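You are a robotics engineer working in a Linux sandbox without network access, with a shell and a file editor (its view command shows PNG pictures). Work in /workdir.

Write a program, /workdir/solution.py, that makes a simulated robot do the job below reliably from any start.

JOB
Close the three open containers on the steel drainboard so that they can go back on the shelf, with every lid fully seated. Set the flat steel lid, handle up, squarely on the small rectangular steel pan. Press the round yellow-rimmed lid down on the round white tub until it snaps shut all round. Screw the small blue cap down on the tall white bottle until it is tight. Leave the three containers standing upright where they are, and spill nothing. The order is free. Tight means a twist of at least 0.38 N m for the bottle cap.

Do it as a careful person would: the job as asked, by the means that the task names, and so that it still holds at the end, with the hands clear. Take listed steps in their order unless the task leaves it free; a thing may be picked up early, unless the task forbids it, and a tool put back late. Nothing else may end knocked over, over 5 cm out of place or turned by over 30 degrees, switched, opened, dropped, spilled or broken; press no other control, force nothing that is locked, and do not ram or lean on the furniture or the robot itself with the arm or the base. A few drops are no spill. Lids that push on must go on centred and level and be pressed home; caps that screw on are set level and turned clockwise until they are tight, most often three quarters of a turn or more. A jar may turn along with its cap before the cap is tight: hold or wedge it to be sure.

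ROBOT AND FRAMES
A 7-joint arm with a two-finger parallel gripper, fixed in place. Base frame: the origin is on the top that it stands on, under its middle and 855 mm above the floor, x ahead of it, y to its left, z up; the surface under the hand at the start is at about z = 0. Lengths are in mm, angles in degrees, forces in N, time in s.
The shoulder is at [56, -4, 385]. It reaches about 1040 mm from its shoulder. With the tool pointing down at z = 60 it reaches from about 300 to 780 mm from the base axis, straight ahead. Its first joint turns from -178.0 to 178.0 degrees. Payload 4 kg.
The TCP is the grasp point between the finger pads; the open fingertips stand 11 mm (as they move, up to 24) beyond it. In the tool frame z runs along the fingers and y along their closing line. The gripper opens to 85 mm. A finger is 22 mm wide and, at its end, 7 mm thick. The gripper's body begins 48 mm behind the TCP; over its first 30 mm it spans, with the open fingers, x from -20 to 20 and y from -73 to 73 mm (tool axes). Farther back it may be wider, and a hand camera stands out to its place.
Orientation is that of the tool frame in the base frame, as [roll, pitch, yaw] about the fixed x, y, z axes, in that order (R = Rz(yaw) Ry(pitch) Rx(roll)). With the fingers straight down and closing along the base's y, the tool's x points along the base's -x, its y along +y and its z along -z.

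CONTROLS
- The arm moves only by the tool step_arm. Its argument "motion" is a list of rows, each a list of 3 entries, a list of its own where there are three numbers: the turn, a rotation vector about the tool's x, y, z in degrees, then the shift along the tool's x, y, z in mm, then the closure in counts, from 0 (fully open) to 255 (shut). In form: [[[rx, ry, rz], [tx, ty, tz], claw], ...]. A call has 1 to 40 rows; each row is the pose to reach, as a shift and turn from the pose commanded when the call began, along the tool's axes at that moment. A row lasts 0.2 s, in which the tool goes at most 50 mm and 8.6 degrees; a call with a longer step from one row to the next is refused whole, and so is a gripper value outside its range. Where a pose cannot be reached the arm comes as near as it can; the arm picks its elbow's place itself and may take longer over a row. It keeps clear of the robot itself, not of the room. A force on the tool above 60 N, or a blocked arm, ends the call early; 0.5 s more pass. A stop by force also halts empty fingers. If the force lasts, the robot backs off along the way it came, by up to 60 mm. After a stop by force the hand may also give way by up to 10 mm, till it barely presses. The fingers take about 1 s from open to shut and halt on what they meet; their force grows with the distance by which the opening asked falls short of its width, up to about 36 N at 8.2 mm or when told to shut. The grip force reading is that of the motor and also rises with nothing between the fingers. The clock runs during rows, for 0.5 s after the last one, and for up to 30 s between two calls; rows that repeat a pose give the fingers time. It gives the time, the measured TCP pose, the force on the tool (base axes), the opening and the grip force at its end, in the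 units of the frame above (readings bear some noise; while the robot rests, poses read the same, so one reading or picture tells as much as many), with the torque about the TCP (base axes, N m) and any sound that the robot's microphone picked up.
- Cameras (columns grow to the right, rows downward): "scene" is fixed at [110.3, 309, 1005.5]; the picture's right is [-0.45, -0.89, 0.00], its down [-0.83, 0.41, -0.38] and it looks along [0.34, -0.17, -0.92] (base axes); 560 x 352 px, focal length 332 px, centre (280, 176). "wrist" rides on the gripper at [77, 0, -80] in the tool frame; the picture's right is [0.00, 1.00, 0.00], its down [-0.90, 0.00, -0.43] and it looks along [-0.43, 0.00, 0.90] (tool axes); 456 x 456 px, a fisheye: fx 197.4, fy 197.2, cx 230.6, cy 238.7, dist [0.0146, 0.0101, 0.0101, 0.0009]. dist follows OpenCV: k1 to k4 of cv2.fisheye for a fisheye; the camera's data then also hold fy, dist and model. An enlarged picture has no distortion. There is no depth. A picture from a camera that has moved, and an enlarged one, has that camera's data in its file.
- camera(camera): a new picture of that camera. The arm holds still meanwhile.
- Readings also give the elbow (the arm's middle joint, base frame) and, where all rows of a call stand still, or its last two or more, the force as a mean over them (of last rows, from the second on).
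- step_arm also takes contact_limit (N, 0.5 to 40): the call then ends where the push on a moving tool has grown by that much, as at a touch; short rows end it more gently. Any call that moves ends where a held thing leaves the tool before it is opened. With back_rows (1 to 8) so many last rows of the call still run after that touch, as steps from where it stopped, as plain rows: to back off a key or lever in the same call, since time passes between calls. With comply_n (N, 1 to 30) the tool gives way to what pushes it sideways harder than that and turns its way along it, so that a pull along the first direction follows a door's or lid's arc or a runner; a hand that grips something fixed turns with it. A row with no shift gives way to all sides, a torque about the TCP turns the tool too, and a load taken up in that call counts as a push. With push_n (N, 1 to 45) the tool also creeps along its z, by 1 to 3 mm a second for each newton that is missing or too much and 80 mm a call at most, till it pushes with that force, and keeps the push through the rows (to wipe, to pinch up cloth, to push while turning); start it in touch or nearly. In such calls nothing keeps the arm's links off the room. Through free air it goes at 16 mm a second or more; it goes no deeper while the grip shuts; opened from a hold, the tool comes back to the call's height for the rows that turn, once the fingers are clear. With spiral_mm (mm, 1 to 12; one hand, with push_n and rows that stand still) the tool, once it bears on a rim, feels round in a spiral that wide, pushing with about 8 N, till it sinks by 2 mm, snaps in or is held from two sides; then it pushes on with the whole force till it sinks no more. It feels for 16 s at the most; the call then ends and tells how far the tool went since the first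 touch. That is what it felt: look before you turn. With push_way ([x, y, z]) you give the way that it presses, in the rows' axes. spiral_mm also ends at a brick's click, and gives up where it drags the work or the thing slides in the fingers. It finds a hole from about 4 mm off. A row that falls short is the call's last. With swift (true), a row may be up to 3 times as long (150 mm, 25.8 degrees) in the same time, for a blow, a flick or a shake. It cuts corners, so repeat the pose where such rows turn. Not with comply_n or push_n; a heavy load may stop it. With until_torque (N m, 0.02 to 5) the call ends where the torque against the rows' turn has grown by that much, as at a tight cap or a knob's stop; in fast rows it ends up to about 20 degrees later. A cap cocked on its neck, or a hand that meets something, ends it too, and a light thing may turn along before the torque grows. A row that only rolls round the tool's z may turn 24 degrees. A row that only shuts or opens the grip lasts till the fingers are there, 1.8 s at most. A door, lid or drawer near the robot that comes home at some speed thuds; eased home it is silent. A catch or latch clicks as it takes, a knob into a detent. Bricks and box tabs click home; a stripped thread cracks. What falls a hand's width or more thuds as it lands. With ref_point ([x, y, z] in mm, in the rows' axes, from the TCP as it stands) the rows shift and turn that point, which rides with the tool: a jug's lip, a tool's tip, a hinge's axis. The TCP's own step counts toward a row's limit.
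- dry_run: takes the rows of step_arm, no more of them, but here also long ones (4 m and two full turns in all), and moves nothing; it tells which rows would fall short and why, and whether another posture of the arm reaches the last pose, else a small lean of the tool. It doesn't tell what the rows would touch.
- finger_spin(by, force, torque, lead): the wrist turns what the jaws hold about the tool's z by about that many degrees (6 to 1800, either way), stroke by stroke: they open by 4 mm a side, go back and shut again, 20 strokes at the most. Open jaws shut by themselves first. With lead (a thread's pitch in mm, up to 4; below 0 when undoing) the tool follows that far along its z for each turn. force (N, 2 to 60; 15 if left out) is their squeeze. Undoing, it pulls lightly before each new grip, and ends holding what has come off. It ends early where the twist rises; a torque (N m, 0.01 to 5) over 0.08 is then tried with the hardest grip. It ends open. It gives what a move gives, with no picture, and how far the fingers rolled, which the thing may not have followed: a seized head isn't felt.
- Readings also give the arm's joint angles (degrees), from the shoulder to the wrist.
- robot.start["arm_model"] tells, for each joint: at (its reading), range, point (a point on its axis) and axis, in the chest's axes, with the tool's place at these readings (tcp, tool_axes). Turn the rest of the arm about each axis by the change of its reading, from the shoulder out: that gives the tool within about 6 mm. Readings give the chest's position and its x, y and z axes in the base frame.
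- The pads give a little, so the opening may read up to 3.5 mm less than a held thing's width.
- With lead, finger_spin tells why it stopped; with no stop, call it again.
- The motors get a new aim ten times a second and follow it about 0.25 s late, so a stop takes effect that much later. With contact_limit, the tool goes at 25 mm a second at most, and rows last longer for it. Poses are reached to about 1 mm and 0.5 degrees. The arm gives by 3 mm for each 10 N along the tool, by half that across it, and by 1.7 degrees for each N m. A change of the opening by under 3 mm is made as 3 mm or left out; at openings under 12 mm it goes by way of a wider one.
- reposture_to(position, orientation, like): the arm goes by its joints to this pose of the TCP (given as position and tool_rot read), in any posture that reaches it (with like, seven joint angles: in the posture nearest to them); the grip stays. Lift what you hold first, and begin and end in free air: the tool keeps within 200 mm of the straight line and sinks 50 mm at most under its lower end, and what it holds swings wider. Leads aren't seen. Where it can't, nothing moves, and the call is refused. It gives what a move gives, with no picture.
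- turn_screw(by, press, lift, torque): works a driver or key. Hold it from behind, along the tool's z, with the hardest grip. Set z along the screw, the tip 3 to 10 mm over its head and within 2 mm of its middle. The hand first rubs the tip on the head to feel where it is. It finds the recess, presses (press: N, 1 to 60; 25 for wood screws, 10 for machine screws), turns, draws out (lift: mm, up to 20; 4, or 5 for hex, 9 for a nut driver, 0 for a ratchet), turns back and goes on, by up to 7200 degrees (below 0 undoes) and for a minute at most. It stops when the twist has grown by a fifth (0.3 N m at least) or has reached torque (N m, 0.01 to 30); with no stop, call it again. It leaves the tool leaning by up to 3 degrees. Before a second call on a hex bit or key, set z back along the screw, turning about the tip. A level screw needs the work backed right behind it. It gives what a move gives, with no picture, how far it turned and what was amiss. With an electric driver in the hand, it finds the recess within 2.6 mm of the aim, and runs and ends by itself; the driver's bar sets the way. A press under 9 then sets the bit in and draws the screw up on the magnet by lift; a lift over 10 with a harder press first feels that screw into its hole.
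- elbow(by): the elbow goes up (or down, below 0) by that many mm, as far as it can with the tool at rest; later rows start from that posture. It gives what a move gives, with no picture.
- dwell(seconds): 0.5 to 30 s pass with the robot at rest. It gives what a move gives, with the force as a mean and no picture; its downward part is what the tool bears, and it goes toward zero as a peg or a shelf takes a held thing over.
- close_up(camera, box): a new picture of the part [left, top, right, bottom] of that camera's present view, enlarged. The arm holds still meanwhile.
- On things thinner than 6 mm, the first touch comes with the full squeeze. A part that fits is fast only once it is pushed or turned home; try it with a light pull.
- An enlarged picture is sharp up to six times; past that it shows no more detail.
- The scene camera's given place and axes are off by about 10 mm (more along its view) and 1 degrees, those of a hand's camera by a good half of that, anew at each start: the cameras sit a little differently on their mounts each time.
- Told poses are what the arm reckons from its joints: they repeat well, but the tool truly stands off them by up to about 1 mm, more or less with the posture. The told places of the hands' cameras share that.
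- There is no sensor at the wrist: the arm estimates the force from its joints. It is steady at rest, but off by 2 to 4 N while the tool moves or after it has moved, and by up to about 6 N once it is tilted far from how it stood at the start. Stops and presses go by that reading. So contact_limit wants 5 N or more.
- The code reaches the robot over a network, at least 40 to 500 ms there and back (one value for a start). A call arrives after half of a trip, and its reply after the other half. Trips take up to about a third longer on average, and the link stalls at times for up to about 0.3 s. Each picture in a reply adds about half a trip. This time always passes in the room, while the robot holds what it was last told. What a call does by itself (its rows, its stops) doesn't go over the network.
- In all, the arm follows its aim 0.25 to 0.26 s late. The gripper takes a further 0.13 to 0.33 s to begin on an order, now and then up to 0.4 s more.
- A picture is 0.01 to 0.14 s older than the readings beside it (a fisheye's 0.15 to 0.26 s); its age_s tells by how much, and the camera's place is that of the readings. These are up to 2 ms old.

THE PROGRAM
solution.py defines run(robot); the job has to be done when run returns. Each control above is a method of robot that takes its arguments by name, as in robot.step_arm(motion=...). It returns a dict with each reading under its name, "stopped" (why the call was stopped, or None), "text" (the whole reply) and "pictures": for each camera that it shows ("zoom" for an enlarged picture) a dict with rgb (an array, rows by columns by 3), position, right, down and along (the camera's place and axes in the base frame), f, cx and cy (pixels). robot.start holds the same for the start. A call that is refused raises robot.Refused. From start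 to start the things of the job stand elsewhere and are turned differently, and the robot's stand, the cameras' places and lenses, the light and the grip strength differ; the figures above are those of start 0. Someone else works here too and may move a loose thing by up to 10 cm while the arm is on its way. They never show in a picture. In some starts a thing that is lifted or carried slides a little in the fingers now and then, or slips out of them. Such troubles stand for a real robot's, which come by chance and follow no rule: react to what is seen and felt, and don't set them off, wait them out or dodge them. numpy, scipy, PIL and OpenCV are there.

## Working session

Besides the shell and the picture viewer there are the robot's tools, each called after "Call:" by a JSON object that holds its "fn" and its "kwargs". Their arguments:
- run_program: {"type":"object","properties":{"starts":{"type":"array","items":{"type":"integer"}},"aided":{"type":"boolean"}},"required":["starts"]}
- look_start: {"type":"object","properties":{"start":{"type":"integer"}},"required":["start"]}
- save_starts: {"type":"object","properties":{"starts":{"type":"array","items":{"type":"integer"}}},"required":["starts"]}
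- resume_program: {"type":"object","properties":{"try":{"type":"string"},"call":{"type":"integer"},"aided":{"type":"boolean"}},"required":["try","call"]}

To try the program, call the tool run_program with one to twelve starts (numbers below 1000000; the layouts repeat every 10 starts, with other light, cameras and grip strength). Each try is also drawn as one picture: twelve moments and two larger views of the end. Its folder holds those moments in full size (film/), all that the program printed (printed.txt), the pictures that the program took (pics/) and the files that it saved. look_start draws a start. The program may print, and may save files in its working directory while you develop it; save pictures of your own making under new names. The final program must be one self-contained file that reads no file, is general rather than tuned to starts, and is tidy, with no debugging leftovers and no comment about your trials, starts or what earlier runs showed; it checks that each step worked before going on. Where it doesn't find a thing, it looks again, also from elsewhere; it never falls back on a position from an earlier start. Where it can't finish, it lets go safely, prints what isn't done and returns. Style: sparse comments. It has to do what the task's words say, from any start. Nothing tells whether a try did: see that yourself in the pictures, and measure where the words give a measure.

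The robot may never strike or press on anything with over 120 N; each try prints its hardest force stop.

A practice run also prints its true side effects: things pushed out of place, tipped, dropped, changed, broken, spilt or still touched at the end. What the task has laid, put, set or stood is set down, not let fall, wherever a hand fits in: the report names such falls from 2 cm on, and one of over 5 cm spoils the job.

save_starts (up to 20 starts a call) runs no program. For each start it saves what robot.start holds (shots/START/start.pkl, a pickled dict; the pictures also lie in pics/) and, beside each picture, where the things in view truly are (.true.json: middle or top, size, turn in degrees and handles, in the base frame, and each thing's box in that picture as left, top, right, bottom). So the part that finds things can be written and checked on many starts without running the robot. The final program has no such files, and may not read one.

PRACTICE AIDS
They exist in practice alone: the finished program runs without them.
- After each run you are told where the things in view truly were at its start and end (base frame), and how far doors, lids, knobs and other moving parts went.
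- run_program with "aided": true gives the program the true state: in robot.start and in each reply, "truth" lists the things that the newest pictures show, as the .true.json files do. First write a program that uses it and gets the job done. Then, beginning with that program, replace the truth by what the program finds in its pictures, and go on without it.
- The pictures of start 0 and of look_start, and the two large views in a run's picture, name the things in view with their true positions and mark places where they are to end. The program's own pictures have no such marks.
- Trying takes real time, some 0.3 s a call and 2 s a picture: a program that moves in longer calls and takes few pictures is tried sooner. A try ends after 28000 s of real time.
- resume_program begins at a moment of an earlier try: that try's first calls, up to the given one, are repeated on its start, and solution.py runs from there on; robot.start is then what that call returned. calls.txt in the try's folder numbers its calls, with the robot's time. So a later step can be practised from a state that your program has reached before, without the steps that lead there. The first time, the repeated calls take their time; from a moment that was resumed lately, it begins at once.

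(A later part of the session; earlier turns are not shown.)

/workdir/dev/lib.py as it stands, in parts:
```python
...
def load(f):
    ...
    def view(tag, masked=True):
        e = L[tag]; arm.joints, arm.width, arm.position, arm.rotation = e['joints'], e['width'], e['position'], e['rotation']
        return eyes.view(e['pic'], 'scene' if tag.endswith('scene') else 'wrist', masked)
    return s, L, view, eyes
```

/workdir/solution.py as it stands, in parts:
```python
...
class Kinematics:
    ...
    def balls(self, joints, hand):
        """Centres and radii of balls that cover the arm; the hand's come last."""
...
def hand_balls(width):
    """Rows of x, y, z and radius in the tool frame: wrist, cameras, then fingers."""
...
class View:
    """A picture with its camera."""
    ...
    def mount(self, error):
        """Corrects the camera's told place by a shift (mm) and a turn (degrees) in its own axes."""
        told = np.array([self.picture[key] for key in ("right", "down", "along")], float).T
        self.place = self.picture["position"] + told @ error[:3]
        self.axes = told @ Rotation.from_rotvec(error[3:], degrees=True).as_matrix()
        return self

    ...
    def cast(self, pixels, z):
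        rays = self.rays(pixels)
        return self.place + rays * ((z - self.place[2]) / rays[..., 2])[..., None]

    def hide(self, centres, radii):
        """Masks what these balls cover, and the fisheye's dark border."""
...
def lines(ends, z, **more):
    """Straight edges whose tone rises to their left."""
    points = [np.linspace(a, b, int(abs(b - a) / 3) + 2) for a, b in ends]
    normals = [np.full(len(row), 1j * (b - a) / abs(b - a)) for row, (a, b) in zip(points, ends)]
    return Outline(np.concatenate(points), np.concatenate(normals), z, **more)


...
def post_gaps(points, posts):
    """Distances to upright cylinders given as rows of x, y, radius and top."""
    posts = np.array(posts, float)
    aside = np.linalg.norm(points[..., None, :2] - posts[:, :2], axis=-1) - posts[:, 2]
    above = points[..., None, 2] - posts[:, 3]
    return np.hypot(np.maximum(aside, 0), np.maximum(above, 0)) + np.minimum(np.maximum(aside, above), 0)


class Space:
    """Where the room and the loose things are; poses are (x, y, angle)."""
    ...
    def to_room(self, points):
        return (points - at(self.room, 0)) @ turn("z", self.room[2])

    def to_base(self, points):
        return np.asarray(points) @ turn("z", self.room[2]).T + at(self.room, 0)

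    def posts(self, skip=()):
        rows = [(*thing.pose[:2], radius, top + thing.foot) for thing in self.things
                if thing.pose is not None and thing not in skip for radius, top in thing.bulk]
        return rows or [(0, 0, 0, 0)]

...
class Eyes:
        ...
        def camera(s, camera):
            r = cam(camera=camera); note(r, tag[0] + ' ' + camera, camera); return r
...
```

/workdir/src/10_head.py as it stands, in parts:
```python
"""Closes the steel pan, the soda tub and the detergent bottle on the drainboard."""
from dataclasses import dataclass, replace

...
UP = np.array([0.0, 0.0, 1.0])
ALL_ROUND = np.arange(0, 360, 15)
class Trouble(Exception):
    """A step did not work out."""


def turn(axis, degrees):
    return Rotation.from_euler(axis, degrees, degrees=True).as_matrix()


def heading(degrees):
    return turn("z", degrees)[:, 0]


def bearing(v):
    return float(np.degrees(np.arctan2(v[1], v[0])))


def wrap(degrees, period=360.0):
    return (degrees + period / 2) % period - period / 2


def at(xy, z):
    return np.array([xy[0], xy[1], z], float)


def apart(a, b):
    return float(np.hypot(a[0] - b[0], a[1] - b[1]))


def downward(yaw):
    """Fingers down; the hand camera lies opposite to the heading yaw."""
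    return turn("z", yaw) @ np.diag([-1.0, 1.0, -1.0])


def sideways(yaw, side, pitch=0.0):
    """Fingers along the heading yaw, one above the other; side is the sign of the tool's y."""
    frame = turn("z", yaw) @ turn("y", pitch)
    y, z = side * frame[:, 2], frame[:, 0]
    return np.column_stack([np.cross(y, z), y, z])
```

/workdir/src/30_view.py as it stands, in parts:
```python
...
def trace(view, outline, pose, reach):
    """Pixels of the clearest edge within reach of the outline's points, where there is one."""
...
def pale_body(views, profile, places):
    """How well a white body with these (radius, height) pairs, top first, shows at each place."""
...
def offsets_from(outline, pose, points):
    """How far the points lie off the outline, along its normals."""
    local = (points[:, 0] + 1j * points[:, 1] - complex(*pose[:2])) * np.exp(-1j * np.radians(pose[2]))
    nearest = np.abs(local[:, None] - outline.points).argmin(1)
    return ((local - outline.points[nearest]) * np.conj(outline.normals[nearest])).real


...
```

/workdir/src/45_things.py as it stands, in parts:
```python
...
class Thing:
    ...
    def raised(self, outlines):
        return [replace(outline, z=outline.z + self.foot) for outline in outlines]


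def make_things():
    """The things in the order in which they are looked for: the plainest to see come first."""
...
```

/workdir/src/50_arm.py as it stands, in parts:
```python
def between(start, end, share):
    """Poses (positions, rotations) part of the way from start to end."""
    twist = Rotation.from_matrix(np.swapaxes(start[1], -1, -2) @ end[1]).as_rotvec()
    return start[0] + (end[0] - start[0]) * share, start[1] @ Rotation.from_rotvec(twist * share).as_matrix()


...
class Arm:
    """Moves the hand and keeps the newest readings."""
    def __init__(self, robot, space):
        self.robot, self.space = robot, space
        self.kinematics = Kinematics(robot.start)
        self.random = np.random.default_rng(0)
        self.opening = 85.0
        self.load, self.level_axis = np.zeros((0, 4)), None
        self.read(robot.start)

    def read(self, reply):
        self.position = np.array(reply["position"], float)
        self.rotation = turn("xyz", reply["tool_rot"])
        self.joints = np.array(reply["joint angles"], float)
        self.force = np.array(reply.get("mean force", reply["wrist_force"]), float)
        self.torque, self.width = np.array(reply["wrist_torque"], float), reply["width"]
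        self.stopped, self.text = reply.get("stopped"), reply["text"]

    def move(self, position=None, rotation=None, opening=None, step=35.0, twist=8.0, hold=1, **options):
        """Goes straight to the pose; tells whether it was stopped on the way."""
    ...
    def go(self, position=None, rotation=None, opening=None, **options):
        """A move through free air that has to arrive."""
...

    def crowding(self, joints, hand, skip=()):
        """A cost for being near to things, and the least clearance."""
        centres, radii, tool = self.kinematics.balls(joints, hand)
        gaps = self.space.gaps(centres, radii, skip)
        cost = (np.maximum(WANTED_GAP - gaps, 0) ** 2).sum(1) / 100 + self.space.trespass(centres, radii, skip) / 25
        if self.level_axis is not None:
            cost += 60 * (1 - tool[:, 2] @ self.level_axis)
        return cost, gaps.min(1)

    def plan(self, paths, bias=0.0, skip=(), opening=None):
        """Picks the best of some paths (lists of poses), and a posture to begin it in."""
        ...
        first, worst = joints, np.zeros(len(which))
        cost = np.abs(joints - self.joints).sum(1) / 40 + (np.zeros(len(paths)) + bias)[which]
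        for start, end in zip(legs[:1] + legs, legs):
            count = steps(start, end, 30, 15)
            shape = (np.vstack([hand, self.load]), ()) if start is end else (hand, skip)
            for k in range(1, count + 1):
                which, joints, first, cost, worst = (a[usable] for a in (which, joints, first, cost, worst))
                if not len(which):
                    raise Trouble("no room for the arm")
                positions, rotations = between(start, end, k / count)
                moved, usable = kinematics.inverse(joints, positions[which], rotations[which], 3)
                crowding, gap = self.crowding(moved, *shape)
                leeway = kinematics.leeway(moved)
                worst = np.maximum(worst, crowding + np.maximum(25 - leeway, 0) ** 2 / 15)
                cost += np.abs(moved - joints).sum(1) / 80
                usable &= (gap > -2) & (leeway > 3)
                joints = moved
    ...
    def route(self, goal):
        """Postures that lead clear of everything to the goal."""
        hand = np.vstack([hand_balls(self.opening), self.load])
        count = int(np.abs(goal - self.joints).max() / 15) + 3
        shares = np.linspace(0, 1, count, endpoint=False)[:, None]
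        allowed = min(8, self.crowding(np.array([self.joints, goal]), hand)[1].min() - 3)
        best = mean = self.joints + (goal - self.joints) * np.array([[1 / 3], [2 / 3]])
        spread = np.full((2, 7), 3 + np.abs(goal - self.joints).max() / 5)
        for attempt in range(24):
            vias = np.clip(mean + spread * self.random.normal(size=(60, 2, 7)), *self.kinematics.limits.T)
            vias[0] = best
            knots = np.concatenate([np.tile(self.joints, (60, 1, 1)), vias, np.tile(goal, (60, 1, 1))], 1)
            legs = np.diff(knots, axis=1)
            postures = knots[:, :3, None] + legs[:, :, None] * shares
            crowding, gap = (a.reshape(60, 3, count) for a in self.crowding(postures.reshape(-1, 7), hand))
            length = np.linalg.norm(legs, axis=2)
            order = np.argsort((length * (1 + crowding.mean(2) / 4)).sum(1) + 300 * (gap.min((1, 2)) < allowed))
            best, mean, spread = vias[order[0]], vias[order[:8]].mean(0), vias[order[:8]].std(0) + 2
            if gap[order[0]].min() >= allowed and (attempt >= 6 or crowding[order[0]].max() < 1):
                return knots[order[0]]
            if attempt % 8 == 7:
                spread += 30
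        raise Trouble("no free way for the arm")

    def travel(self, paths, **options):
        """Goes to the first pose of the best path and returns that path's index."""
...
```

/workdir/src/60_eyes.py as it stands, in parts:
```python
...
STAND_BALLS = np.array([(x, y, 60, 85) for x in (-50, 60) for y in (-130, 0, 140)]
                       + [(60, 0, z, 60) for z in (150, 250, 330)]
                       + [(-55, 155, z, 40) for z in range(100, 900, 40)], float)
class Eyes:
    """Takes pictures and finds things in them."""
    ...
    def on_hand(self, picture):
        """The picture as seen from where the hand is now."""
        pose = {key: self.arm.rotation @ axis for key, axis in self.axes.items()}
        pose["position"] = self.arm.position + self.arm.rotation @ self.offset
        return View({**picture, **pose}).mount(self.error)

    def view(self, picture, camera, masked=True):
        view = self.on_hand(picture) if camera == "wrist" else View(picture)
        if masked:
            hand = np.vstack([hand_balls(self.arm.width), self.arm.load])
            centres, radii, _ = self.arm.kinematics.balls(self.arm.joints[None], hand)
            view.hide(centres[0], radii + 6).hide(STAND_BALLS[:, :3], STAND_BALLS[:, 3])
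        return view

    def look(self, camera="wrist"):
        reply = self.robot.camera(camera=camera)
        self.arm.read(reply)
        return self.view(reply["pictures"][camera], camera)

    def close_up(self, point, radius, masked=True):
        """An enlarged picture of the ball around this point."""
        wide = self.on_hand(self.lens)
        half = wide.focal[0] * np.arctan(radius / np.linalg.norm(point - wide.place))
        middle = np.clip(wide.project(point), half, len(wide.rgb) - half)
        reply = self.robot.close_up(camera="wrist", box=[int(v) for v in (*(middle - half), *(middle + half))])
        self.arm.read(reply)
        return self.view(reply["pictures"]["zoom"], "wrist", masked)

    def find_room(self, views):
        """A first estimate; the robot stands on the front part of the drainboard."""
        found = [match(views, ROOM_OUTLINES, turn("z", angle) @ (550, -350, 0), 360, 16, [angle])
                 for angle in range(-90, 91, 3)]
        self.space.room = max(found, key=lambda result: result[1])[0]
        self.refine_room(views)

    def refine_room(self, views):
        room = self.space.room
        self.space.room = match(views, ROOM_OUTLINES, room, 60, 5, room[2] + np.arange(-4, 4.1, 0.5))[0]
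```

```bash
cd /workdir && python - <<'E'
p='/workdir/src/10_head.py'; s=open(p).read()
s=s.replace('''    """A step did not work out."""
''','''    """A step did not work out."""


class NoRoom(Trouble):
    """The arm cannot get there."""
''')
open(p,'w').write(s)
p='/workdir/src/50_arm.py'; s=open(p).read()
s=s.replace('Trouble("no room for the arm")','NoRoom("no room for the arm")').replace('Trouble("no free way for the arm")','NoRoom("no free way for the arm")')
s=s.replace('''    def crowding(self''','''    def feel_to(self, position, **options):
        """Goes slowly to a place close to things."""
        self.go(position, contact_limit=10, **options)

    def touch(self, lowest):
        """Goes down till the hand meets something; tells whether it did."""
        return self.move(at(self.position, lowest), step=1.0, contact_limit=5)

    def rise(self, height):
        if self.position[2] < height - 5:
            self.move(at(self.position, height), contact_limit=None)

    def crowding(self''').replace(", contact_limit=None)",")")
s=s.replace('''        self.load, self.level_axis = np.zeros((0, 4)), None
''','''        self.load, self.level_axis = NO_LOAD, None
''').replace('def between(','NO_LOAD = np.zeros((0, 4))\n\n\ndef between(',1)
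open(p,'w').write(s)
p='/workdir/src/60_eyes.py'; s=open(p).read()
s=s.replace('''    def view(self, picture, camera, masked=True):
        view = self.on_hand(picture) if camera == "wrist" else View(picture)
        if masked:
            hand = np.vstack([hand_balls(self.arm.width), self.arm.load])
            centres, radii, _ = self.arm.kinematics.balls(self.arm.joints[None], hand)
            view.hide(centres[0], radii + 6).hide(STAND_BALLS[:, :3], STAND_BALLS[:, 3])
        return view
''','''    def view(self, picture, camera):
        """A wide picture with the robot masked out."""
        view = self.on_hand(picture) if camera == "wrist" else View(picture)
        hand = np.vstack([hand_balls(self.arm.width), self.arm.load])
        centres, radii, _ = self.arm.kinematics.balls(self.arm.joints[None], hand)
        return view.hide(centres[0], radii + 6).hide(STAND_BALLS[:, :3], STAND_BALLS[:, 3])
''').replace('''    def look(self, camera="wrist"):
        reply = self.robot.camera(camera=camera)
        self.arm.read(reply)
        return self.view(reply["pictures"][camera], camera)

    def close_up(self, point, radius, masked=True):''','''    def look(self):
        reply = self.robot.camera(camera="wrist")
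        self.arm.read(reply)
        return self.view(reply["pictures"]["wrist"], "wrist")

    def close_up(self, point, radius):''').replace('''self.view(reply["pictures"]["zoom"], "wrist", masked)''','''self.on_hand(reply["pictures"]["zoom"])''')
s=s.replace('''room[2] + np.arange(-4, 4.1, 0.5))[0]
''','''room[2] + np.arange(-4, 4.1, 0.5))[0]

    def refine_edge(self, view):
        """Shifts the room so that the basin's edge lies where this view shows it."""
        points = view.cast(trace(view, lines([(-420, -160)], 0), self.space.room, 20), 0)
        if len(points) < 25:
            raise Trouble("the basin's edge is not to be seen")
        self.space.room[:2] = self.space.to_base((0, np.median(self.space.to_room(points)[:, 1]), 0))[:2]
''')
open(p,'w').write(s)
p='/workdir/dev/lib.py'; s=open(p).read()
s=s.replace("return eyes.view(e['pic'], 'scene' if tag.endswith('scene') else 'wrist', masked)","return eyes.view(e['pic'], 'scene' if tag.endswith('scene') else 'wrist') if masked else eyes.on_hand(e['pic'])")
open(p,'w').write(s)
E
cat > src/70_scout.py <<'E'
# Place of the hand (room frame), yaw and lean for each view of the board.
SURVEY = [((-340, 520, 400), -20, 25), ((-340, 290, 400), 0, 25), ((-340, 60, 400), 20, 25),
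          ((-260, 130, 330), 90, 0), ((-240, 370, 320), 90, 0), ((-260, 590, 320), 90, 0)]
CAMERA_OUT, CAMERA_BACK = 77.0, 80.0


def overlook(thing, yaw, distance, slant=0.0):
    """The pose that has the hand camera above the thing, or aside of it by slant times the distance."""
    return thing.summit + (distance - CAMERA_BACK) * UP + (CAMERA_OUT + slant * distance) * heading(yaw), downward(yaw)


def descents(thing, yaws, heights, slant=0.0):
    """Paths that begin with a view of the thing and come down on it through these heights."""
    paths = []
    for distance in thing.ranges:
        for yaw in yaws:
            place, tool = overlook(thing, yaw, distance, slant)
            paths.append([(place, tool)] + [(at(thing.pose, z), tool) for z in (place[2], *heights)])
    return paths


class Scout:
    """Carries the hand camera about and keeps the poses of the things true."""

    def __init__(self, arm, eyes, bottle):
        self.arm, self.eyes, self.space, self.bottle = arm, eyes, arm.space, bottle
        self.views, self.misses, self.calibrated = [], [], False

    def survey(self):
        """Looks over the whole board and finds everything anew."""
        space, yaws = self.space, np.arange(-45, 46, 15)
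        self.arm.rise(330)
        self.views, space.surveyed = [], False
        for place, yaw, lean in SURVEY:
            tools = [downward(space.room[2] + yaw + more) @ turn("y", -lean) for more in yaws]
            with suppress(NoRoom):
                self.arm.travel([[(space.to_base(place), tool)] for tool in tools], bias=np.abs(yaws) / 4)
                self.views.append(self.eyes.look())
        if len(self.views) < 3:
            raise Trouble("too few views of the board")
        if not self.calibrated:
            self.eyes.refine_room(self.views)
        self.search()

    def search(self):
        covered = {thing.on: thing for thing in self.space.things if thing.on}
        former = {thing: thing.pose for thing in covered}
        for thing in self.space.things:
            thing.pose = None
        for thing in self.space.things:
            if thing not in covered:
                angles = np.arange(0, 180, 6) if thing.square else (0.0,)
                thing.pose = match(self.views, thing.raised(thing.rough), self.space.to_base(BOARD_MIDDLE),
                                   BOARD_REACH, 5, angles, self.likelihood(thing, self.views))[0]
                if thing.on:
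                    thing.on.pose = former[thing.on] if apart(former[thing.on], thing.pose) < 25 else thing.pose
        self.space.surveyed = True

    def likelihood(self, thing, views=()):
        def bonus(places):
            score = -2.0 * ~self.space.vacant(places, thing)
            if views:
                score -= sum(0.25 * (np.abs(places - complex(*pose[:2])) < 40) for who, pose in self.misses if who is thing)
            return score + (pale_body(views, thing.body, places) if views and thing.body else 0)
        return bonus

    def calibrate(self, lid):
        """Finds how the hand camera sits, from views all round the yellow lid."""
        yaw, views, edges = None, [], []
        for more, distances in ((0, (400,)), (0, lid.ranges), (120, lid.ranges), (240, lid.ranges), (200, (400,))):
            yaws = ALL_ROUND if yaw is None else yaw + more + np.arange(-30, 31, 15)
            with suppress(NoRoom):
                paths = [[overlook(lid, a, distance)] for distance in distances for a in yaws]
                index = self.arm.travel(paths, bias=np.repeat(distances, len(yaws)) / 15)
                yaw = yaws[index] if yaw is None else yaw
                views.append(self.eyes.close_up(lid.summit, 90))
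                pose, score = match(views[-1:], lid.fine, lid.pose, 40, 2)
                if score < lid.least_score:
                    self.misses.append((lid, lid.pose))
                    raise Trouble("the yellow lid is not where it was seen")
                lid.pose = pose
                edges += [(views[-1], outline, trace(views[-1], outline, pose, 5)) for outline in lid.fine]

        def misfit(guess):
            misses = [offsets_from(outline, (*guess[6:], 0), view.mount(guess[:6]).cast(pixels, outline.z))
                      for view, outline, pixels in edges]
            return np.r_[np.concatenate(misses), guess[:3] / 2, guess[3:6] * 5]

        result = least_squares(misfit, np.r_[np.zeros(6), lid.pose[:2]], loss="soft_l1")
        if len(views) < 4 or np.abs(result.fun[:-6]).mean() > 0.6:
            raise Trouble("the views of the yellow lid do not agree")
        self.eyes.error = result.x[:6]
        self.eyes.refine_room([view.mount(self.eyes.error) for view in self.views])
        self.eyes.refine_edge(min(self.views, key=lambda view: self.space.to_room(view.place)[1]))
        self.search()
        self.calibrated = True

    def sight(self, thing, reach, strictness=1.0):
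        """The thing's pose as seen from where the hand is, if it is within reach of the known one."""
        view = self.eyes.close_up(thing.summit, thing.span + max(20, reach - 10))
        angles = (0.0,)
        if thing.square:
            near = np.arange(-9, 9.1, 1.5)
            angles = thing.pose[2] + (np.arange(-90, 90, 3) if reach > 40 else np.r_[near, near + 90])
        outlines = thing.raised(thing.fine)
        pose, score = match([view], outlines, thing.pose, reach, 1.5 + reach // 100, angles, self.likelihood(thing))
        pose, share = fit(view, outlines, pose)
        return pose if score > strictness * thing.least_score and share > strictness * 0.6 else None

    def approach(self, thing, make_paths, **options):
        """Goes to the start of the best path, looks at the thing from there and gives the path for its true pose."""
        missed, wary = [], thing is not self.bottle and thing.on is not self.bottle
        for _ in range(6):
            paths = make_paths()
            starts = np.array([path[0][0] for path in paths])
            bias = starts[:, 2] / 20 + sum(40 * (np.linalg.norm(starts - place, axis=1) < 90) for place in missed)
            index = self.arm.travel(paths, bias=bias, **options)
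            pose = self.sight(thing, 30)
            seen = pose is not None
            pose = pose if seen else self.sight(thing, 115, 0.7)
            if pose is None:
                missed.append(starts[index])
                if len(missed) == 2:
                    break
                continue
            steady = seen and apart(pose, thing.pose) < 14 and abs(pose[2] - thing.pose[2]) < 12
            if thing.on and apart(pose, thing.pose) > 30:
                thing.on.pose = pose
            thing.pose = pose
            if steady and wary and self.bottle_strayed(paths[index]):
                wary = False
                self.find(self.bottle)
            elif steady:
                return make_paths()[index]
        self.misses.append((thing, thing.pose))
        raise Trouble(f"the {thing.name} is not where it was seen")

    def find(self, thing, slant=0.0):
        self.approach(thing, lambda: [path[:1] for path in descents(thing, ALL_ROUND, (), slant)])

    def bottle_strayed(self, path):
        """Whether the bottle, which tips at a touch, seems to have been moved close to this path."""
        bottle = self.bottle
        if len(path) == 1 or min(apart(place, bottle.pose) for place, _ in path) > 300:
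            return False
        views = [self.eyes.look()]
        there, around = (match(views, bottle.rough, bottle.pose, reach, 4, bonus=self.likelihood(bottle, views))[1]
                         for reach in (16, 108))
        return around > there + 0.15

    def confirm(self, thing):
        """A last look from close by."""
        pose = self.sight(thing, 12, 0.4)
        if pose is None or apart(pose, thing.pose) > 6:
            raise Moved(f"the {thing.name} is no longer in its place")


E
sed -i 's/^from dataclasses import/from contextlib import suppress\nfrom dataclasses import/' src/10_head.py
python - <<'E'
p='/workdir/src/10_head.py'; s=open(p).read()
s=s.replace('''    """The arm cannot get there."""
''','''    """The arm cannot get there."""


class Moved(Trouble):
    """A thing is not where it just was."""
''')
open(p,'w').write(s)
E
cat > src/80_jobs.py <<'E'
# Heights of the TCP (mm) and the width between the pads at each grip.
CAP_GRIP, CAP_WIDTH = 25.0, 44.5
HANDLE_GRIP, HANDLE_WIDTH = 37.0, 7.6
RIM_GRIP, RIM_WIDTH = 5.5, 9.2
FINGERTIP = 24.4
LID_AHEAD = 69.4          # from the TCP to the middle of the pinched lid
LID_INSIDE = 22.0         # from the basin's edge to the middle of the lid, ready for the pinch
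LAY_PITCH, LAY_HEIGHT = 8.0, 127.5
PLATE_BALLS = np.array([(x, y, 33, 35) for x in (-58, 0, 58) for y in (-52, 0, 52)], float)


class Worker:
    """Does the three jobs. Each can be begun again wherever it broke off."""

    def __init__(self, robot):
        things = make_things()
        self.lid, self.cap, self.tub, self.pan, self.plate, self.bottle = things
        self.space = Space(things)
        self.arm = Arm(robot, self.space)
        eyes = Eyes(robot, self.arm)
        eyes.find_room([eyes.view(picture, camera) for camera, picture in robot.start["pictures"].items()])
        self.scout = Scout(self.arm, eyes, self.bottle)
        self.held, self.way_in = None, None

    def attempt(self, job):
        for _ in range(6):
            try:
                self.clear_hand()
                if not self.space.surveyed:
                    self.scout.survey()
                if not self.scout.calibrated:
                    self.scout.calibrate(self.lid)
                job()
                return True
            except Trouble as trouble:
                print(f"Trouble: {trouble}")
                with suppress(Trouble):
                    self.clear_hand()
                self.space.surveyed &= isinstance(trouble, Moved)
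        return False

    def grip(self, thing, width, balls, way_in):
        arm = self.arm
        arm.move(opening=0, hold=2)
        if abs(arm.width - width) > 3:
            arm.move(opening=width + 20, hold=2)
            raise Trouble(f"the grip missed the {thing.name}")
        self.held, self.way_in = (thing, width), way_in
        arm.load, arm.level_axis = np.array(balls, float), arm.rotation[2]
        self.space.things.remove(thing)

    def check_grip(self):
        thing, width = self.held
        if abs(self.arm.width - width) > 3:
            raise Trouble(f"the {thing.name} has slipped out")

    def hand_over(self, place=None):
        """The held thing is no longer carried."""
        thing, _ = self.held
        thing.on, self.held = place, None
        thing.pose = place.pose if place else thing.pose
        self.arm.load, self.arm.level_axis = NO_LOAD, None
        self.space.things = [other for other in (self.lid, self.cap, self.tub, self.pan, self.plate, self.bottle)]

    def clear_hand(self):
        """Sets a held thing back where it was taken, and withdraws."""
        arm = self.arm
        if self.held and abs(arm.width - self.held[1]) < 3:
            arm.rise(arm.position[2] + 40)
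            arm.travel([self.way_in])
            for place, tool in self.way_in[1:]:
                if arm.move(place, tool, contact_limit=8):
                    break
        if self.held:
            arm.move(opening=self.held[1] + 20, hold=2)
            self.hand_over()
        if arm.position[2] < 290:
            arm.move(arm.position - 45 * arm.rotation[:, 2], step=8)
            arm.rise(290)

    # The tub

    def close_tub(self):
        if not self.lid.on:
            self.scout.find(self.tub)
            self.slide_lid_over_edge()
            self.pinch_lid()
            self.lay_lid()
        self.press_lid()

    def pinch_paths(self, middle):
        paths, inward = [], heading(self.space.room[2] + 90)
        for yaw in self.space.room[2] + np.arange(50, 131, 10):
            for side in (1, -1):
                grip = at(middle, RIM_GRIP) - LID_AHEAD * heading(yaw)
                back, over = grip - 45 * heading(yaw), grip + 30 * inward
                places = (at(back, 190), back, grip, at(grip, 15), at(over, 25), at(over, 190))
                paths.append([(place, sideways(yaw, side)) for place in places])
        return paths

    def place_at_edge(self):
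        """Where the lid should overhang the basin: near, with a free way there and room for the pinch."""
        lid, space = self.lid, self.space
        x = space.to_room(lid.summit)[0]
        places = [space.to_base((spot, LID_INSIDE, 0)) for spot in (x, *range(-440, -199, 40))]
        options = [(place, path) for place in places for path in self.pinch_paths(place)]
        bias = []
        for place, path in options:
            gaps = post_gaps(np.linspace(lid.summit, place, 12), space.posts([lid])).min(1) - lid.radius
            bias.append(apart(place, lid.pose) / 12 + 10 * max(0, min(gaps[0], 12) - gaps.min()))
        return options[self.arm.plan([path[:3] for _, path in options], np.array(bias), [lid], 40)[0]][0]

    def slide_lid_over_edge(self):
        """The lid is too wide for the jaws and too flat to get under, so it is slid till it overhangs."""
        arm, lid, level = self.arm, self.lid, self.lid.top + 23.6
        goal = self.place_at_edge()
        arm.move(opening=30)

        def paths():
            return [path + [(at(goal, z), path[0][1]) for z in (level, 60)] for path in descents(lid, ALL_ROUND, (60, level))]

        for _ in range(6):
            path = self.scout.approach(lid, paths, skip=[lid])
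            along, inside, _ = self.space.to_room(at(lid.pose, 0)) - self.space.to_room(goal)
            if abs(inside) < 6 and abs(along) < 20:
                return
            behind = 8 * heading(bearing(lid.pose - goal))
            arm.go(*path[1])
            arm.feel_to(at(lid.pose + behind, level + 12))
            self.scout.confirm(lid)
            if not arm.touch(level - 5):
                raise Moved("the fingers missed the yellow lid")
            arm.move(hold=3, push_n=18)
            arm.move(at(goal + behind, arm.position[2]), step=12, push_n=18)
            arm.move(arm.position + 20 * UP, step=5)
            arm.rise(150)
            lid.pose = goal + 0.1 * (lid.pose - goal)
        raise Trouble("the yellow lid does not slide to the edge")

    def pinch_lid(self):
        arm, lid = self.arm, self.lid
        arm.move(opening=40)
        paths = self.pinch_paths(lid.pose)
        path = paths[arm.travel(paths, skip=[lid])]
        self.scout.confirm(lid)
        arm.feel_to(path[1][0])
        arm.feel_to(path[2][0], step=6)
        self.grip(lid, RIM_WIDTH, [(0, 0, LID_AHEAD, 60)], path[:1:-1])
        for place, tool in path[3:]:
            arm.go(place, tool, step=15)
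        self.check_grip()

    def lay_lid(self):
        """The far side of the lid goes over the rim; the near side follows as the fingers draw back."""
        arm, tub = self.arm, self.tub
        side = np.sign(arm.rotation[2, 1])
        for _ in range(3):
            paths = []
            for yaw in ALL_ROUND:
                tool, ahead = sideways(yaw, side, LAY_PITCH), heading(yaw)
                low = at(tub.pose, LAY_HEIGHT) - LID_AHEAD * np.cos(np.radians(LAY_PITCH)) * ahead
                paths.append([(place, tool) for place in (at(low, 230), low, low - 45 * ahead, at(low - 45 * ahead, 200))])
            path = paths[arm.travel(paths, skip=[tub], opening=16)]
            self.check_grip()
            with suppress(Moved):
                self.scout.confirm(tub)
                break
            self.scout.find(tub)
        arm.feel_to(path[1][0] + 17 * UP)
        arm.move(path[1][0], step=2, contact_limit=6)
        self.check_grip()
        arm.move(opening=16, hold=3)
        self.hand_over(tub)
        arm.move(arm.position + (path[2][0] - path[1][0]), step=2)
        arm.go(*path[3])

    def press_lid(self):
        arm, lid = self.arm, self.lid
        level = self.tub.top + 5 + FINGERTIP
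        arm.move(opening=0)
        try:
            path = self.scout.approach(lid, lambda: descents(lid, ALL_ROUND, (level,)), skip=[lid, self.tub])
        except Trouble:
            lid.on = None
            raise
        arm.go(*path[1])
        snapped, heights = False, []
        for spot in [lid.summit] + [lid.summit + 42 * heading(a) for a in range(0, 360, 90)]:
            arm.feel_to(at(spot, level + 10))
            arm.touch(level - 8)
            snapped |= "snap" in arm.text
            arm.move(hold=6, push_n=30)
            snapped |= "snap" in arm.text
            heights.append(arm.position[2] - FINGERTIP)
            arm.move(arm.position + 32 * UP, step=10)
        print("tub", snapped, np.round(heights, 1))
        if not snapped:
            raise Trouble("the yellow lid did not snap shut")

    # The pan

    def close_pan(self):
        arm, plate, pan = self.arm, self.plate, self.pan
        if not plate.on:
            self.scout.find(pan)
            self.take_plate()
            arm.go(at(arm.position, 170), step=20)
            self.check_grip()
            heights = (pan.seat + HANDLE_GRIP + 12, pan.seat + HANDLE_GRIP)
            path = self.scout.approach(pan, lambda: descents(pan, pan.pose[2] + np.array([0, 180]), heights, 0.4), skip=[pan], opening=30)
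            arm.go(*path[1])
            self.set_plate(*path[2])
        for _ in range(4):
            self.scout.find(plate)
            print("plate", plate.pose - pan.pose)
            if apart(plate.pose, pan.pose) < 2.5 and abs(wrap(plate.pose[2] - pan.pose[2], 180)) < 1.5:
                return
            self.take_plate()
            arm.go(arm.position + 10 * UP, step=5)
            self.set_plate(at(pan.pose, arm.position[2]), turn("z", wrap(pan.pose[2] - plate.pose[2], 180)) @ arm.rotation)
        raise Trouble("the steel lid does not sit squarely")

    def take_plate(self):
        arm, plate = self.arm, self.plate
        height = plate.foot + HANDLE_GRIP
        arm.move(opening=40)
        path = self.scout.approach(plate, lambda: descents(plate, plate.pose[2] + np.array([0, 180]), (height + 30, height)), skip=[plate, plate.on])
        arm.go(*path[1])
        arm.feel_to(path[2][0])
        self.scout.confirm(plate)
        arm.feel_to(path[3][0])
        self.grip(plate, HANDLE_WIDTH, PLATE_BALLS, path[1:])

    def set_plate(self, place, tool):
        arm = self.arm
        arm.feel_to(place, rotation=tool)
        if not arm.touch(self.pan.seat + HANDLE_GRIP - 10):
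            raise Trouble("the steel lid does not meet the pan")
        self.check_grip()
        arm.move(opening=40, hold=2)
        self.hand_over(self.pan)
        arm.rise(180)

    # The bottle

    def close_bottle(self):
        arm, cap, bottle = self.arm, self.cap, self.bottle
        height = bottle.seat + CAP_GRIP

        def strokes(thing):
            return [path + [(path[-1][0], path[-1][1] @ turn("z", a)) for a in (80, 160)]
                    for path in descents(thing, ALL_ROUND, (height + 25, height))]

        self.scout.find(bottle)
        arm.move(opening=65)
        path = self.scout.approach(cap, lambda: descents(cap, ALL_ROUND, (55, CAP_GRIP)), skip=[cap])
        arm.go(*path[1])
        arm.feel_to(path[2][0])
        self.scout.confirm(cap)
        arm.feel_to(path[3][0])
        self.grip(cap, CAP_WIDTH, [(0, 0, 16, 24)], path[1:])
        arm.go(*path[1], step=20)
        self.check_grip()
        path = self.scout.approach(bottle, lambda: strokes(bottle), skip=[bottle], opening=60)
        arm.go(*path[1])
        arm.go(*path[2], step=15)
        self.check_grip()
        self.scout.confirm(bottle)
        arm.touch(height - 10)
        self.hand_over(bottle)
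        self.screw_cap()

    def screw_cap(self):
        arm = self.arm
        axis, tool = arm.position, arm.rotation
        for _ in range(4):
            arm.move(hold=5, push_n=20)
            seated = arm.move(rotation=tool @ turn("z", 160), push_n=20, until_torque=0.18)
            print("stroke", seated, arm.position, arm.torque, bearing(tool[:, 0]) - bearing(arm.rotation[:, 0]))
            arm.move(hold=6, push_n=1)
            arm.move(opening=60, hold=1)
            arm.go(at(axis, axis[2] - 3), tool)
            arm.move(opening=0, hold=2)
            if seated:
                break
        arm.move(hold=8, push_n=42)
        arm.move(rotation=tool @ turn("z", 30), push_n=42)
        print("tight", arm.position, arm.force, arm.torque)
        arm.move(hold=8, push_n=1)
        arm.move(opening=60, hold=1)
        arm.rise(320)


def run(robot):
    worker = Worker(robot)
    jobs = {"the tub": worker.close_tub, "the pan": worker.close_pan, "the bottle": worker.close_bottle}
    undone = [name for name, job in jobs.items() if not worker.attempt(job)]
    with suppress(Trouble):
        worker.clear_hand()
    print(f"Not closed: {', '.join(undone)}." if undone else "All three containers are closed.")
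E
cat > dev/wrap.py <<'E'

# ---- dev wrapper (aided): logs estimates against the truth
import pickle, traceback, time
NAMES = {'blue cap': 'bottle cap', 'yellow lid': 'lid', 'bottle': 'pot detergent bottle', 'tub': 'soda crystals tub', 'pan': 'sixth size steel pan', 'steel lid': 'steel pan lid'}
np.set_printoptions(precision=1, suppress=True, linewidth=200)
_S = dict(truth={}, log=[], calls=0, time=0, last=[0, 0])
class _Proxy:
    def __init__(s, robot): s.robot = robot; s.start = robot.start; s.Refused = robot.Refused; s.note(robot.start)
    def note(s, r):
        _S['time'] = r['time']
        for t in r.get('truth', []) if r.get('pictures') else []:
            old = _S['truth'].get(t['name'])
            if old and t['name'] in (NAMES['bottle'], NAMES['tub'], NAMES['pan']) and apart(old['centre'], t['centre']) > 4: print('  !! moved', t['name'], old['centre'], t['centre'])
            _S['truth'][t['name']] = t
    def __getattr__(s, name):
        def call(**k):
            r = getattr(s.robot, name)(**k); _S['calls'] += 1; s.note(r)
            heard = [l for l in r['text'].split('\n') if l.startswith('heard')]
            if heard or (r.get('stopped') and 'contact_limit' not in k): print(f"  [{_S['calls']}] {name}", heard, str(r.get('stopped'))[:110], r['position'], r['width'])
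            return r
        return call
_match, _fit, _sight, _cu = match, fit, Scout.sight, Eyes.close_up
def match(*a, **k):
    r = _match(*a, **k); _S['last'][0] = r[1]; return r
def fit(*a, **k):
    r = _fit(*a, **k); _S['last'][1] = r[1]; _S['pose'] = r[0]; return r
def _close_up(self, point, radius):
    v = _cu(self, point, radius); _S['view'] = v; return v
Eyes.close_up = _close_up
def _sight2(self, thing, reach, *a, **k):
    guess = thing.pose
    p = _sight(self, thing, reach, *a, **k); t = _S['truth'].get(NAMES[thing.name]); e = None
    if t:
        e = _S['pose'] - [*t['centre'][:2], t['yaw']]; e[2] = wrap(e[2], 180) * thing.square
    print(f"  [{_S['calls']}] t{_S['time']:.0f} sight {thing.name} r{reach} {'ok' if p is not None else 'FAIL'} sc {_S['last'][0]:.2f} sh {_S['last'][1]:.2f} err {e} z {t and t['centre'][2]} tilt {t and t.get('tilt')} cam {self.arm.position[2]:.0f}")
    v = _S['view']; _S['log'].append(dict(name=thing.name, reach=reach, foot=thing.foot, guess=guess, pic=v.picture, error=self.eyes.error, truth=dict(_S['truth']), position=self.arm.position, rotation=self.arm.rotation, call=_S['calls']))
    return p
Scout.sight = _sight2
def _announce(cls, name):
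    f = getattr(cls, name)
    def g(self, *a, **k):
        print(f"[{_S['calls']}] t{_S['time']:.0f} {name}"); return f(self, *a, **k)
    setattr(cls, name, g)
for _n in ('slide_lid_over_edge', 'pinch_lid', 'lay_lid', 'press_lid', 'take_plate', 'set_plate', 'close_bottle', 'screw_cap'): _announce(Worker, _n)
for _n in ('survey', 'calibrate'): _announce(Scout, _n)
_bs = Scout.bottle_strayed
def _bs2(self, path):
    r = _bs(self, path)
    if r: print('  bottle strayed?')
    return r
Scout.bottle_strayed = _bs2
_run = run
def run(robot):
    t = time.process_time()
    try: _run(_Proxy(robot))
    except Exception: traceback.print_exc(file=__import__('sys').stdout)
    print('calls', _S['calls'], 'time', _S['time'], 'cpu', round(time.process_time() - t))
    pickle.dump(_S['log'], open('log.pkl', 'wb'))
E
cat src/*.py dev/wrap.py > solution.py && python -c "exec(open('solution.py').read())"; python -m pyflakes solution.py 2>/dev/null | head
```

```text
(no output)
```

Call:
{"fn": "run_program", "kwargs": {"starts": [0], "aided": true}}

```text
start 0: the program ran to its end; ended at 16 s after 8 calls; force stops 0; side effects: none; picture: runs/021_start0/film.png
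truly, at the start (base frame, mm): steel pan lid middle [305.0, 373.0, 18.0], turned -171.0 degrees; sixth size steel pan middle [574.0, 312.0, 33.0], turned -85.0 degrees; soda crystals tub middle [386.0, 177.0, 54.0], turned 112.0 degrees; pot detergent bottle middle [591.0, 80.0, 119.0], turned -173.0 degrees; lid middle [400.0, 19.0, 5.0], turned -90.0 degrees; bottle cap middle [280.0, 230.0, 9.0], turned -90.0 degrees
truly, at the end (base frame, mm): steel pan lid middle [305.0, 373.0, 18.0], turned -171.0 degrees; sixth size steel pan middle [574.0, 312.0, 33.0], turned -85.0 degrees; soda crystals tub middle [386.0, 177.0, 54.0], turned 112.0 degrees; pot detergent bottle middle [591.0, 80.0, 119.0], turned -173.0 degrees; bottle cap middle [280.0, 230.0, 9.0], turned -90.0 degrees
[0] t0 survey
Traceback (most recent call last):
  File "solution.py", line 1207, in run
    try: _run(_Proxy(robot))
         ~~~~^^^^^^^^^^^^^^^
  File "solution.py", line 1149, in run
    undone = [name for name, job in jobs.items() if not worker.attempt(job)]
                                                        ~~~~~~~~~~~~~~^^^^^
  File "solution.py", line 882, in attempt
    self.scout.survey()
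    ~~~~~~~~~~~~~~~~~^^
  File "solution.py", line 1194, in g
    print(f"[{_S['calls']}] t{_S['time']:.0f} {name}"); return f(self, *a, **k)
                                                               ~^^^^^^^^^^^^^^^
  File "solution.py", line 733, in survey
    self.views.append(self.eyes.look())
                      ~~~~~~~~~~~~~~^^
  File "solution.py", line 664, in look
    reply = self.robot.camera(camera="wrist")
  File "solution.py", line 1169, in call
    r = getattr(s.robot, name)(**k); _S['calls'] += 1; s.note(r)
                                                       ~~~~~~^^^
  File "solution.py", line 1162, in note
    _S['time'] = r['time']
                 ~^^^^^^^^
KeyError: 'time'
calls 8 time 15.8 cpu 6
```

```bash
cd /workdir && python - <<'E'
p='/workdir/src/60_eyes.py'; s=open(p).read()
s=s.replace('''        reply = self.robot.camera(camera="wrist")
        self.arm.read(reply)
        return self.view(reply["pictures"]["wrist"], "wrist")''','''        return self.view(self.robot.camera(camera="wrist")["pictures"]["wrist"], "wrist")''').replace('''        self.arm.read(reply)
''','')
open(p,'w').write(s)
p='/workdir/dev/wrap.py'; s=open(p).read()
s=s.replace("_S['time'] = r['time']","_S['time'] = r.get('time', _S['time'])").replace("r['position'], r['width'])","r.get('position'), r.get('width'))")
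open(p,'w').write(s)
E
cat src/*.py dev/wrap.py > solution.py; wc -l src/*
```

```text
   63 src/10_head.py
   60 src/20_kin.py
  198 src/30_view.py
   81 src/40_space.py
   58 src/45_things.py
  164 src/50_arm.py
   68 src/60_eyes.py
  157 src/70_scout.py
  300 src/80_jobs.py
 1149 total
```

Call:
{"fn": "run_program", "kwargs": {"starts": [0], "aided": true}}

```text
start 0: the program ran to its end; ended at 1901 s after 1222 calls; force stops 0; side effects: pan lid was dropped, not set down; steel pan lid was let fall 6 cm into its place; picture: runs/022_start0/film.png
truly, at the start (base frame, mm): steel pan lid middle [305.0, 373.0, 18.0], turned -171.0 degrees; sixth size steel pan middle [574.0, 312.0, 33.0], turned -85.0 degrees; soda crystals tub middle [386.0, 177.0, 54.0], turned 112.0 degrees; pot detergent bottle middle [591.0, 80.0, 119.0], turned -173.0 degrees; lid middle [400.0, 19.0, 5.0], turned -90.0 degrees; bottle cap middle [280.0, 230.0, 9.0], turned -90.0 degrees
truly, at the end (base frame, mm): steel pan lid middle [306.0, 364.0, 18.0], turned -171.0 degrees; sixth size steel pan middle [574.0, 312.0, 33.0], turned -85.0 degrees; soda crystals tub middle [334.0, 169.0, 54.0], turned 109.0 degrees; pot detergent bottle middle [591.0, 80.0, 119.0], turned -173.0 degrees; left mixer hot tap middle [635.0, -280.0, 158.0], turned to 0.0 degrees (shut 0.0, open 120.0); lid middle [415.0, -122.0, 5.0], turned -88.0 degrees
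truly, parts that move: left swing spout turns from -70 (shut) to 70 (open) degrees: -38 at the start, -38 to -38 on the way, -38 at the end; left mixer hot tap turns from 0 (shut) to 120 (open) degrees: 0 at the start, 0 to 0 on the way, 0 at the end; left mixer cold tap turns from 0 (shut) to 120 (open) degrees: 0 at the start, 0 to 0 on the way, 0 at the end
rr [-0.6 -0.  -0. ] z 33.0 tilt 0 cam 245
[813] t1272 take_plate
  [818] t1280 sight steel lid r30 ok sc 0.36 sh 0.70 err [-0.5 -2.2 -0.1] z 18.0 tilt 0 cam 183
  [823] t1289 sight steel lid r12 ok sc 0.38 sh 0.85 err [-1.3 -0.7  0.2] z 18.0 tilt 0 cam 67
  [826] step_arm [] stopped in row 5: the held thing left the tool; the commanded pose is now the measured one [305.9, 366.1, 120.1] 0.0
Trouble: the arm was stopped: stopped in row 5: the held thing left the tool; the commanded pose is now the measured one
[829] t1300 survey
  [876] t1371 sight pan r30 ok sc 0.43 sh 0.90 err [-0.8 -0.2  0. ] z 33.0 tilt 0 cam 245
[876] t1371 take_plate
  [883] t1381 sight steel lid r30 ok sc 0.35 sh 0.61 err [ 0.5 -2.2  0.7] z 18.0 tilt 0 cam 184
  [890] t1392 sight steel lid r12 ok sc 0.36 sh 0.85 err [-0.1 -1.1  0.9] z 18.0 tilt 0 cam 66
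Trouble: no room for the arm
[904] t1418 survey
  [948] t1491 sight pan r30 ok sc 0.44 sh 0.91 err [-0.4 -0.2  0.1] z 33.0 tilt 0 cam 245
[948] t1491 take_plate
  [955] t1500 sight steel lid r30 ok sc 0.35 sh 0.74 err [ 0.1 -1.8  0.1] z 18.0 tilt 0 cam 184
  [958] t1507 sight steel lid r12 ok sc 0.36 sh 0.84 err [-0.8 -1.1  0.5] z 18.0 tilt 0 cam 67
Trouble: no room for the arm
[973] t1535 survey
[1011] t1596 close_bottle
  [1017] t1607 sight bottle r30 ok sc 0.57 sh 0.97 err [-0.3 -0.2 -0. ] z 119.0 tilt 0 cam 298
Trouble: no room for the arm
[1018] t1609 survey
[1054] t1662 close_bottle
  [1059] t1670 sight bottle r30 ok sc 0.57 sh 0.97 err [-0.2 -0.3 -0. ] z 119.0 tilt 0 cam 298
Trouble: no room for the arm
[1060] t1671 survey
[1090] t1715 close_bottle
  [1093] t1721 sight bottle r30 ok sc 0.57 sh 0.97 err [-0.4 -0.2 -0. ] z 119.0 tilt 0 cam 298
Trouble: no room for the arm
[1094] t1723 survey
[1128] t1771 close_bottle
  [1132] t1778 sight bottle r30 ok sc 0.57 sh 0.97 err [-0.4 -0.2 -0. ] z 119.0 tilt 0 cam 298
Trouble: no room for the arm
[1133] t1779 survey
[1168] t1829 close_bottle
  [1173] t1838 sight bottle r30 ok sc 0.57 sh 0.97 err [-0.3 -0.2  0. ] z 119.0 tilt 0 cam 298
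  [1177] t1842 sight bottle r30 ok sc 0.57 sh 0.97 err [-0.5 -0.1 -0. ] z 119.0 tilt 0 cam 298
  [1180] t1844 sight bottle r30 ok sc 0.57 sh 0.98 err [-0.5 -0.2 -0. ] z 119.0 tilt 0 cam 298
Trouble: no room for the arm
[1181] t1845 survey
[1214] t1892 close_bottle
  [1218] t1900 sight bottle r30 ok sc 0.57 sh 0.97 err [-0.3 -0.1 -0. ] z 119.0 tilt 0 cam 298
Trouble: no room for the arm
Not closed: the tub, the pan, the bottle.
calls 1219 time 1901.2 cpu 140
```

```bash
cd /workdir && grep -v "sight \(tub\|pan\|bottle\) r30 ok" runs/022_start0/printed.txt | cut -c1-170 | head -64
```

```text
[0] t0 survey
[40] t67 calibrate
  !! moved soda crystals tub [386.0, 177.0, 54.0] [334.0, 169.0, 54.0]
  [70] t120 sight tub r30 FAIL sc 0.13 sh 0.12 err [31.1 38.1  0. ] z 54.0 tilt 0 cam 237
  [71] t120 sight tub r115 FAIL sc 0.28 sh 0.22 err [20.8 99.7  0. ] z 54.0 tilt 0 cam 237
  [76] t127 sight tub r30 FAIL sc 0.13 sh 0.14 err [30.1 36.2  0. ] z 54.0 tilt 0 cam 237
  [77] t127 sight tub r115 FAIL sc 0.28 sh 0.14 err [ 20.7 100.5   0. ] z 54.0 tilt 0 cam 237
Trouble: the tub is not where it was seen
[79] t130 survey
[127] t204 slide_lid_over_edge
  [134] t214 sight yellow lid r30 ok sc 0.62 sh 1.00 err [ 0.1 -0.1 -0. ] z 5.0 tilt 0 cam 149
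  bottle strayed?
  [149] t237 sight yellow lid r30 ok sc 0.62 sh 1.00 err [-0.3 -0.1 -0. ] z 5.0 tilt 0 cam 149
  [152] t243 sight yellow lid r12 ok sc 0.53 sh 0.82 err [-0.8  0.6 -0. ] z 5.0 tilt 0 cam 45
  [156] step_arm [] stopped in row 3: the held thing left the tool; the commanded pose is now the measured one [413.1, -115.8, 38.3] 28.4
  [162] t261 sight yellow lid r30 ok sc 0.62 sh 1.00 err [-0.7  0.5  0. ] z 5.0 tilt 0 cam 149
  [165] t264 sight yellow lid r30 ok sc 0.62 sh 1.00 err [-0.3  0.4 -0. ] z 5.0 tilt 0 cam 150
  [169] t268 sight yellow lid r30 ok sc 0.62 sh 1.00 err [-0.2  0.4  0. ] z 5.0 tilt 0 cam 150
  [174] t273 sight yellow lid r30 ok sc 0.62 sh 1.00 err [-0.4  0.3  0. ] z 5.0 tilt 0 cam 150
  bottle strayed?
  [187] t291 sight yellow lid r30 ok sc 0.62 sh 1.00 err [-0.4  0.6  0. ] z 5.0 tilt 0 cam 150
  [193] t300 sight yellow lid r12 ok sc 0.53 sh 0.81 err [-1.3  0.9  0. ] z 5.0 tilt 0 cam 45
  [201] t314 sight yellow lid r30 ok sc 0.62 sh 1.00 err [-0.3 -0.5  0. ] z 5.0 tilt 0 cam 150
  bottle strayed?
Trouble: the bottle is not where it was seen
[224] t335 survey
[273] t413 slide_lid_over_edge
  [279] t422 sight yellow lid r30 ok sc 0.62 sh 1.00 err [-0.4 -0.3  0. ] z 5.0 tilt 0 cam 150
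  bottle strayed?
  [302] t449 sight yellow lid r30 ok sc 0.62 sh 1.00 err [-0.1 -0.4  0. ] z 5.0 tilt 0 cam 149
  [306] t457 sight yellow lid r12 ok sc 0.53 sh 0.85 err [-0.4 -0.8  0. ] z 5.0 tilt 0 cam 45
  [316] t472 sight yellow lid r30 ok sc 0.62 sh 1.00 err [-0.5  0.3  0. ] z 5.0 tilt 0 cam 150
  bottle strayed?
  [332] t492 sight yellow lid r30 ok sc 0.62 sh 1.00 err [-0.4  0.3  0. ] z 5.0 tilt 0 cam 150
[332] t492 pinch_lid
Trouble: no room for the arm
[336] t499 survey
[387] t579 slide_lid_over_edge
  [393] t588 sight yellow lid r30 ok sc 0.62 sh 1.00 err [-0.4  0.2  0. ] z 5.0 tilt 0 cam 149
  bottle strayed?
  [417] t616 sight yellow lid r30 ok sc 0.62 sh 1.00 err [-0.4  0.1  0. ] z 5.0 tilt 0 cam 149
[417] t616 pinch_lid
Trouble: no room for the arm
[421] t623 survey
[465] t696 slide_lid_over_edge
  [473] t706 sight yellow lid r30 ok sc 0.62 sh 1.00 err [-0.4  0.2  0. ] z 5.0 tilt 0 cam 150
  bottle strayed?
  [497] t736 sight yellow lid r30 ok sc 0.62 sh 1.00 err [-0.4  0.2  0. ] z 5.0 tilt 0 cam 150
[497] t736 pinch_lid
Trouble: no room for the arm
[501] t743 survey
[544] t810 slide_lid_over_edge
  [551] t821 sight yellow lid r30 ok sc 0.62 sh 1.00 err [-0.4  0.4  0. ] z 5.0 tilt 0 cam 149
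  bottle strayed?
  [570] t844 sight yellow lid r30 ok sc 0.62 sh 1.00 err [-0.2  0.4  0. ] z 5.0 tilt 0 cam 150
[570] t844 pinch_lid
Trouble: no room for the arm
[573] t849 survey
[613] t942 take_plate
  [620] t952 sight steel lid r30 ok sc 0.37 sh 0.91 err [ 0.2 -0.4  0.4] z 18.0 tilt 0 cam 184
  [624] t961 sight steel lid r12 ok sc 0.15 sh 0.44 err [ 0.9 -4.6 -0.3] z 18.0 tilt 0 cam 67
Trouble: no room for the arm
[640] t990 survey
[687] t1067 take_plate
```

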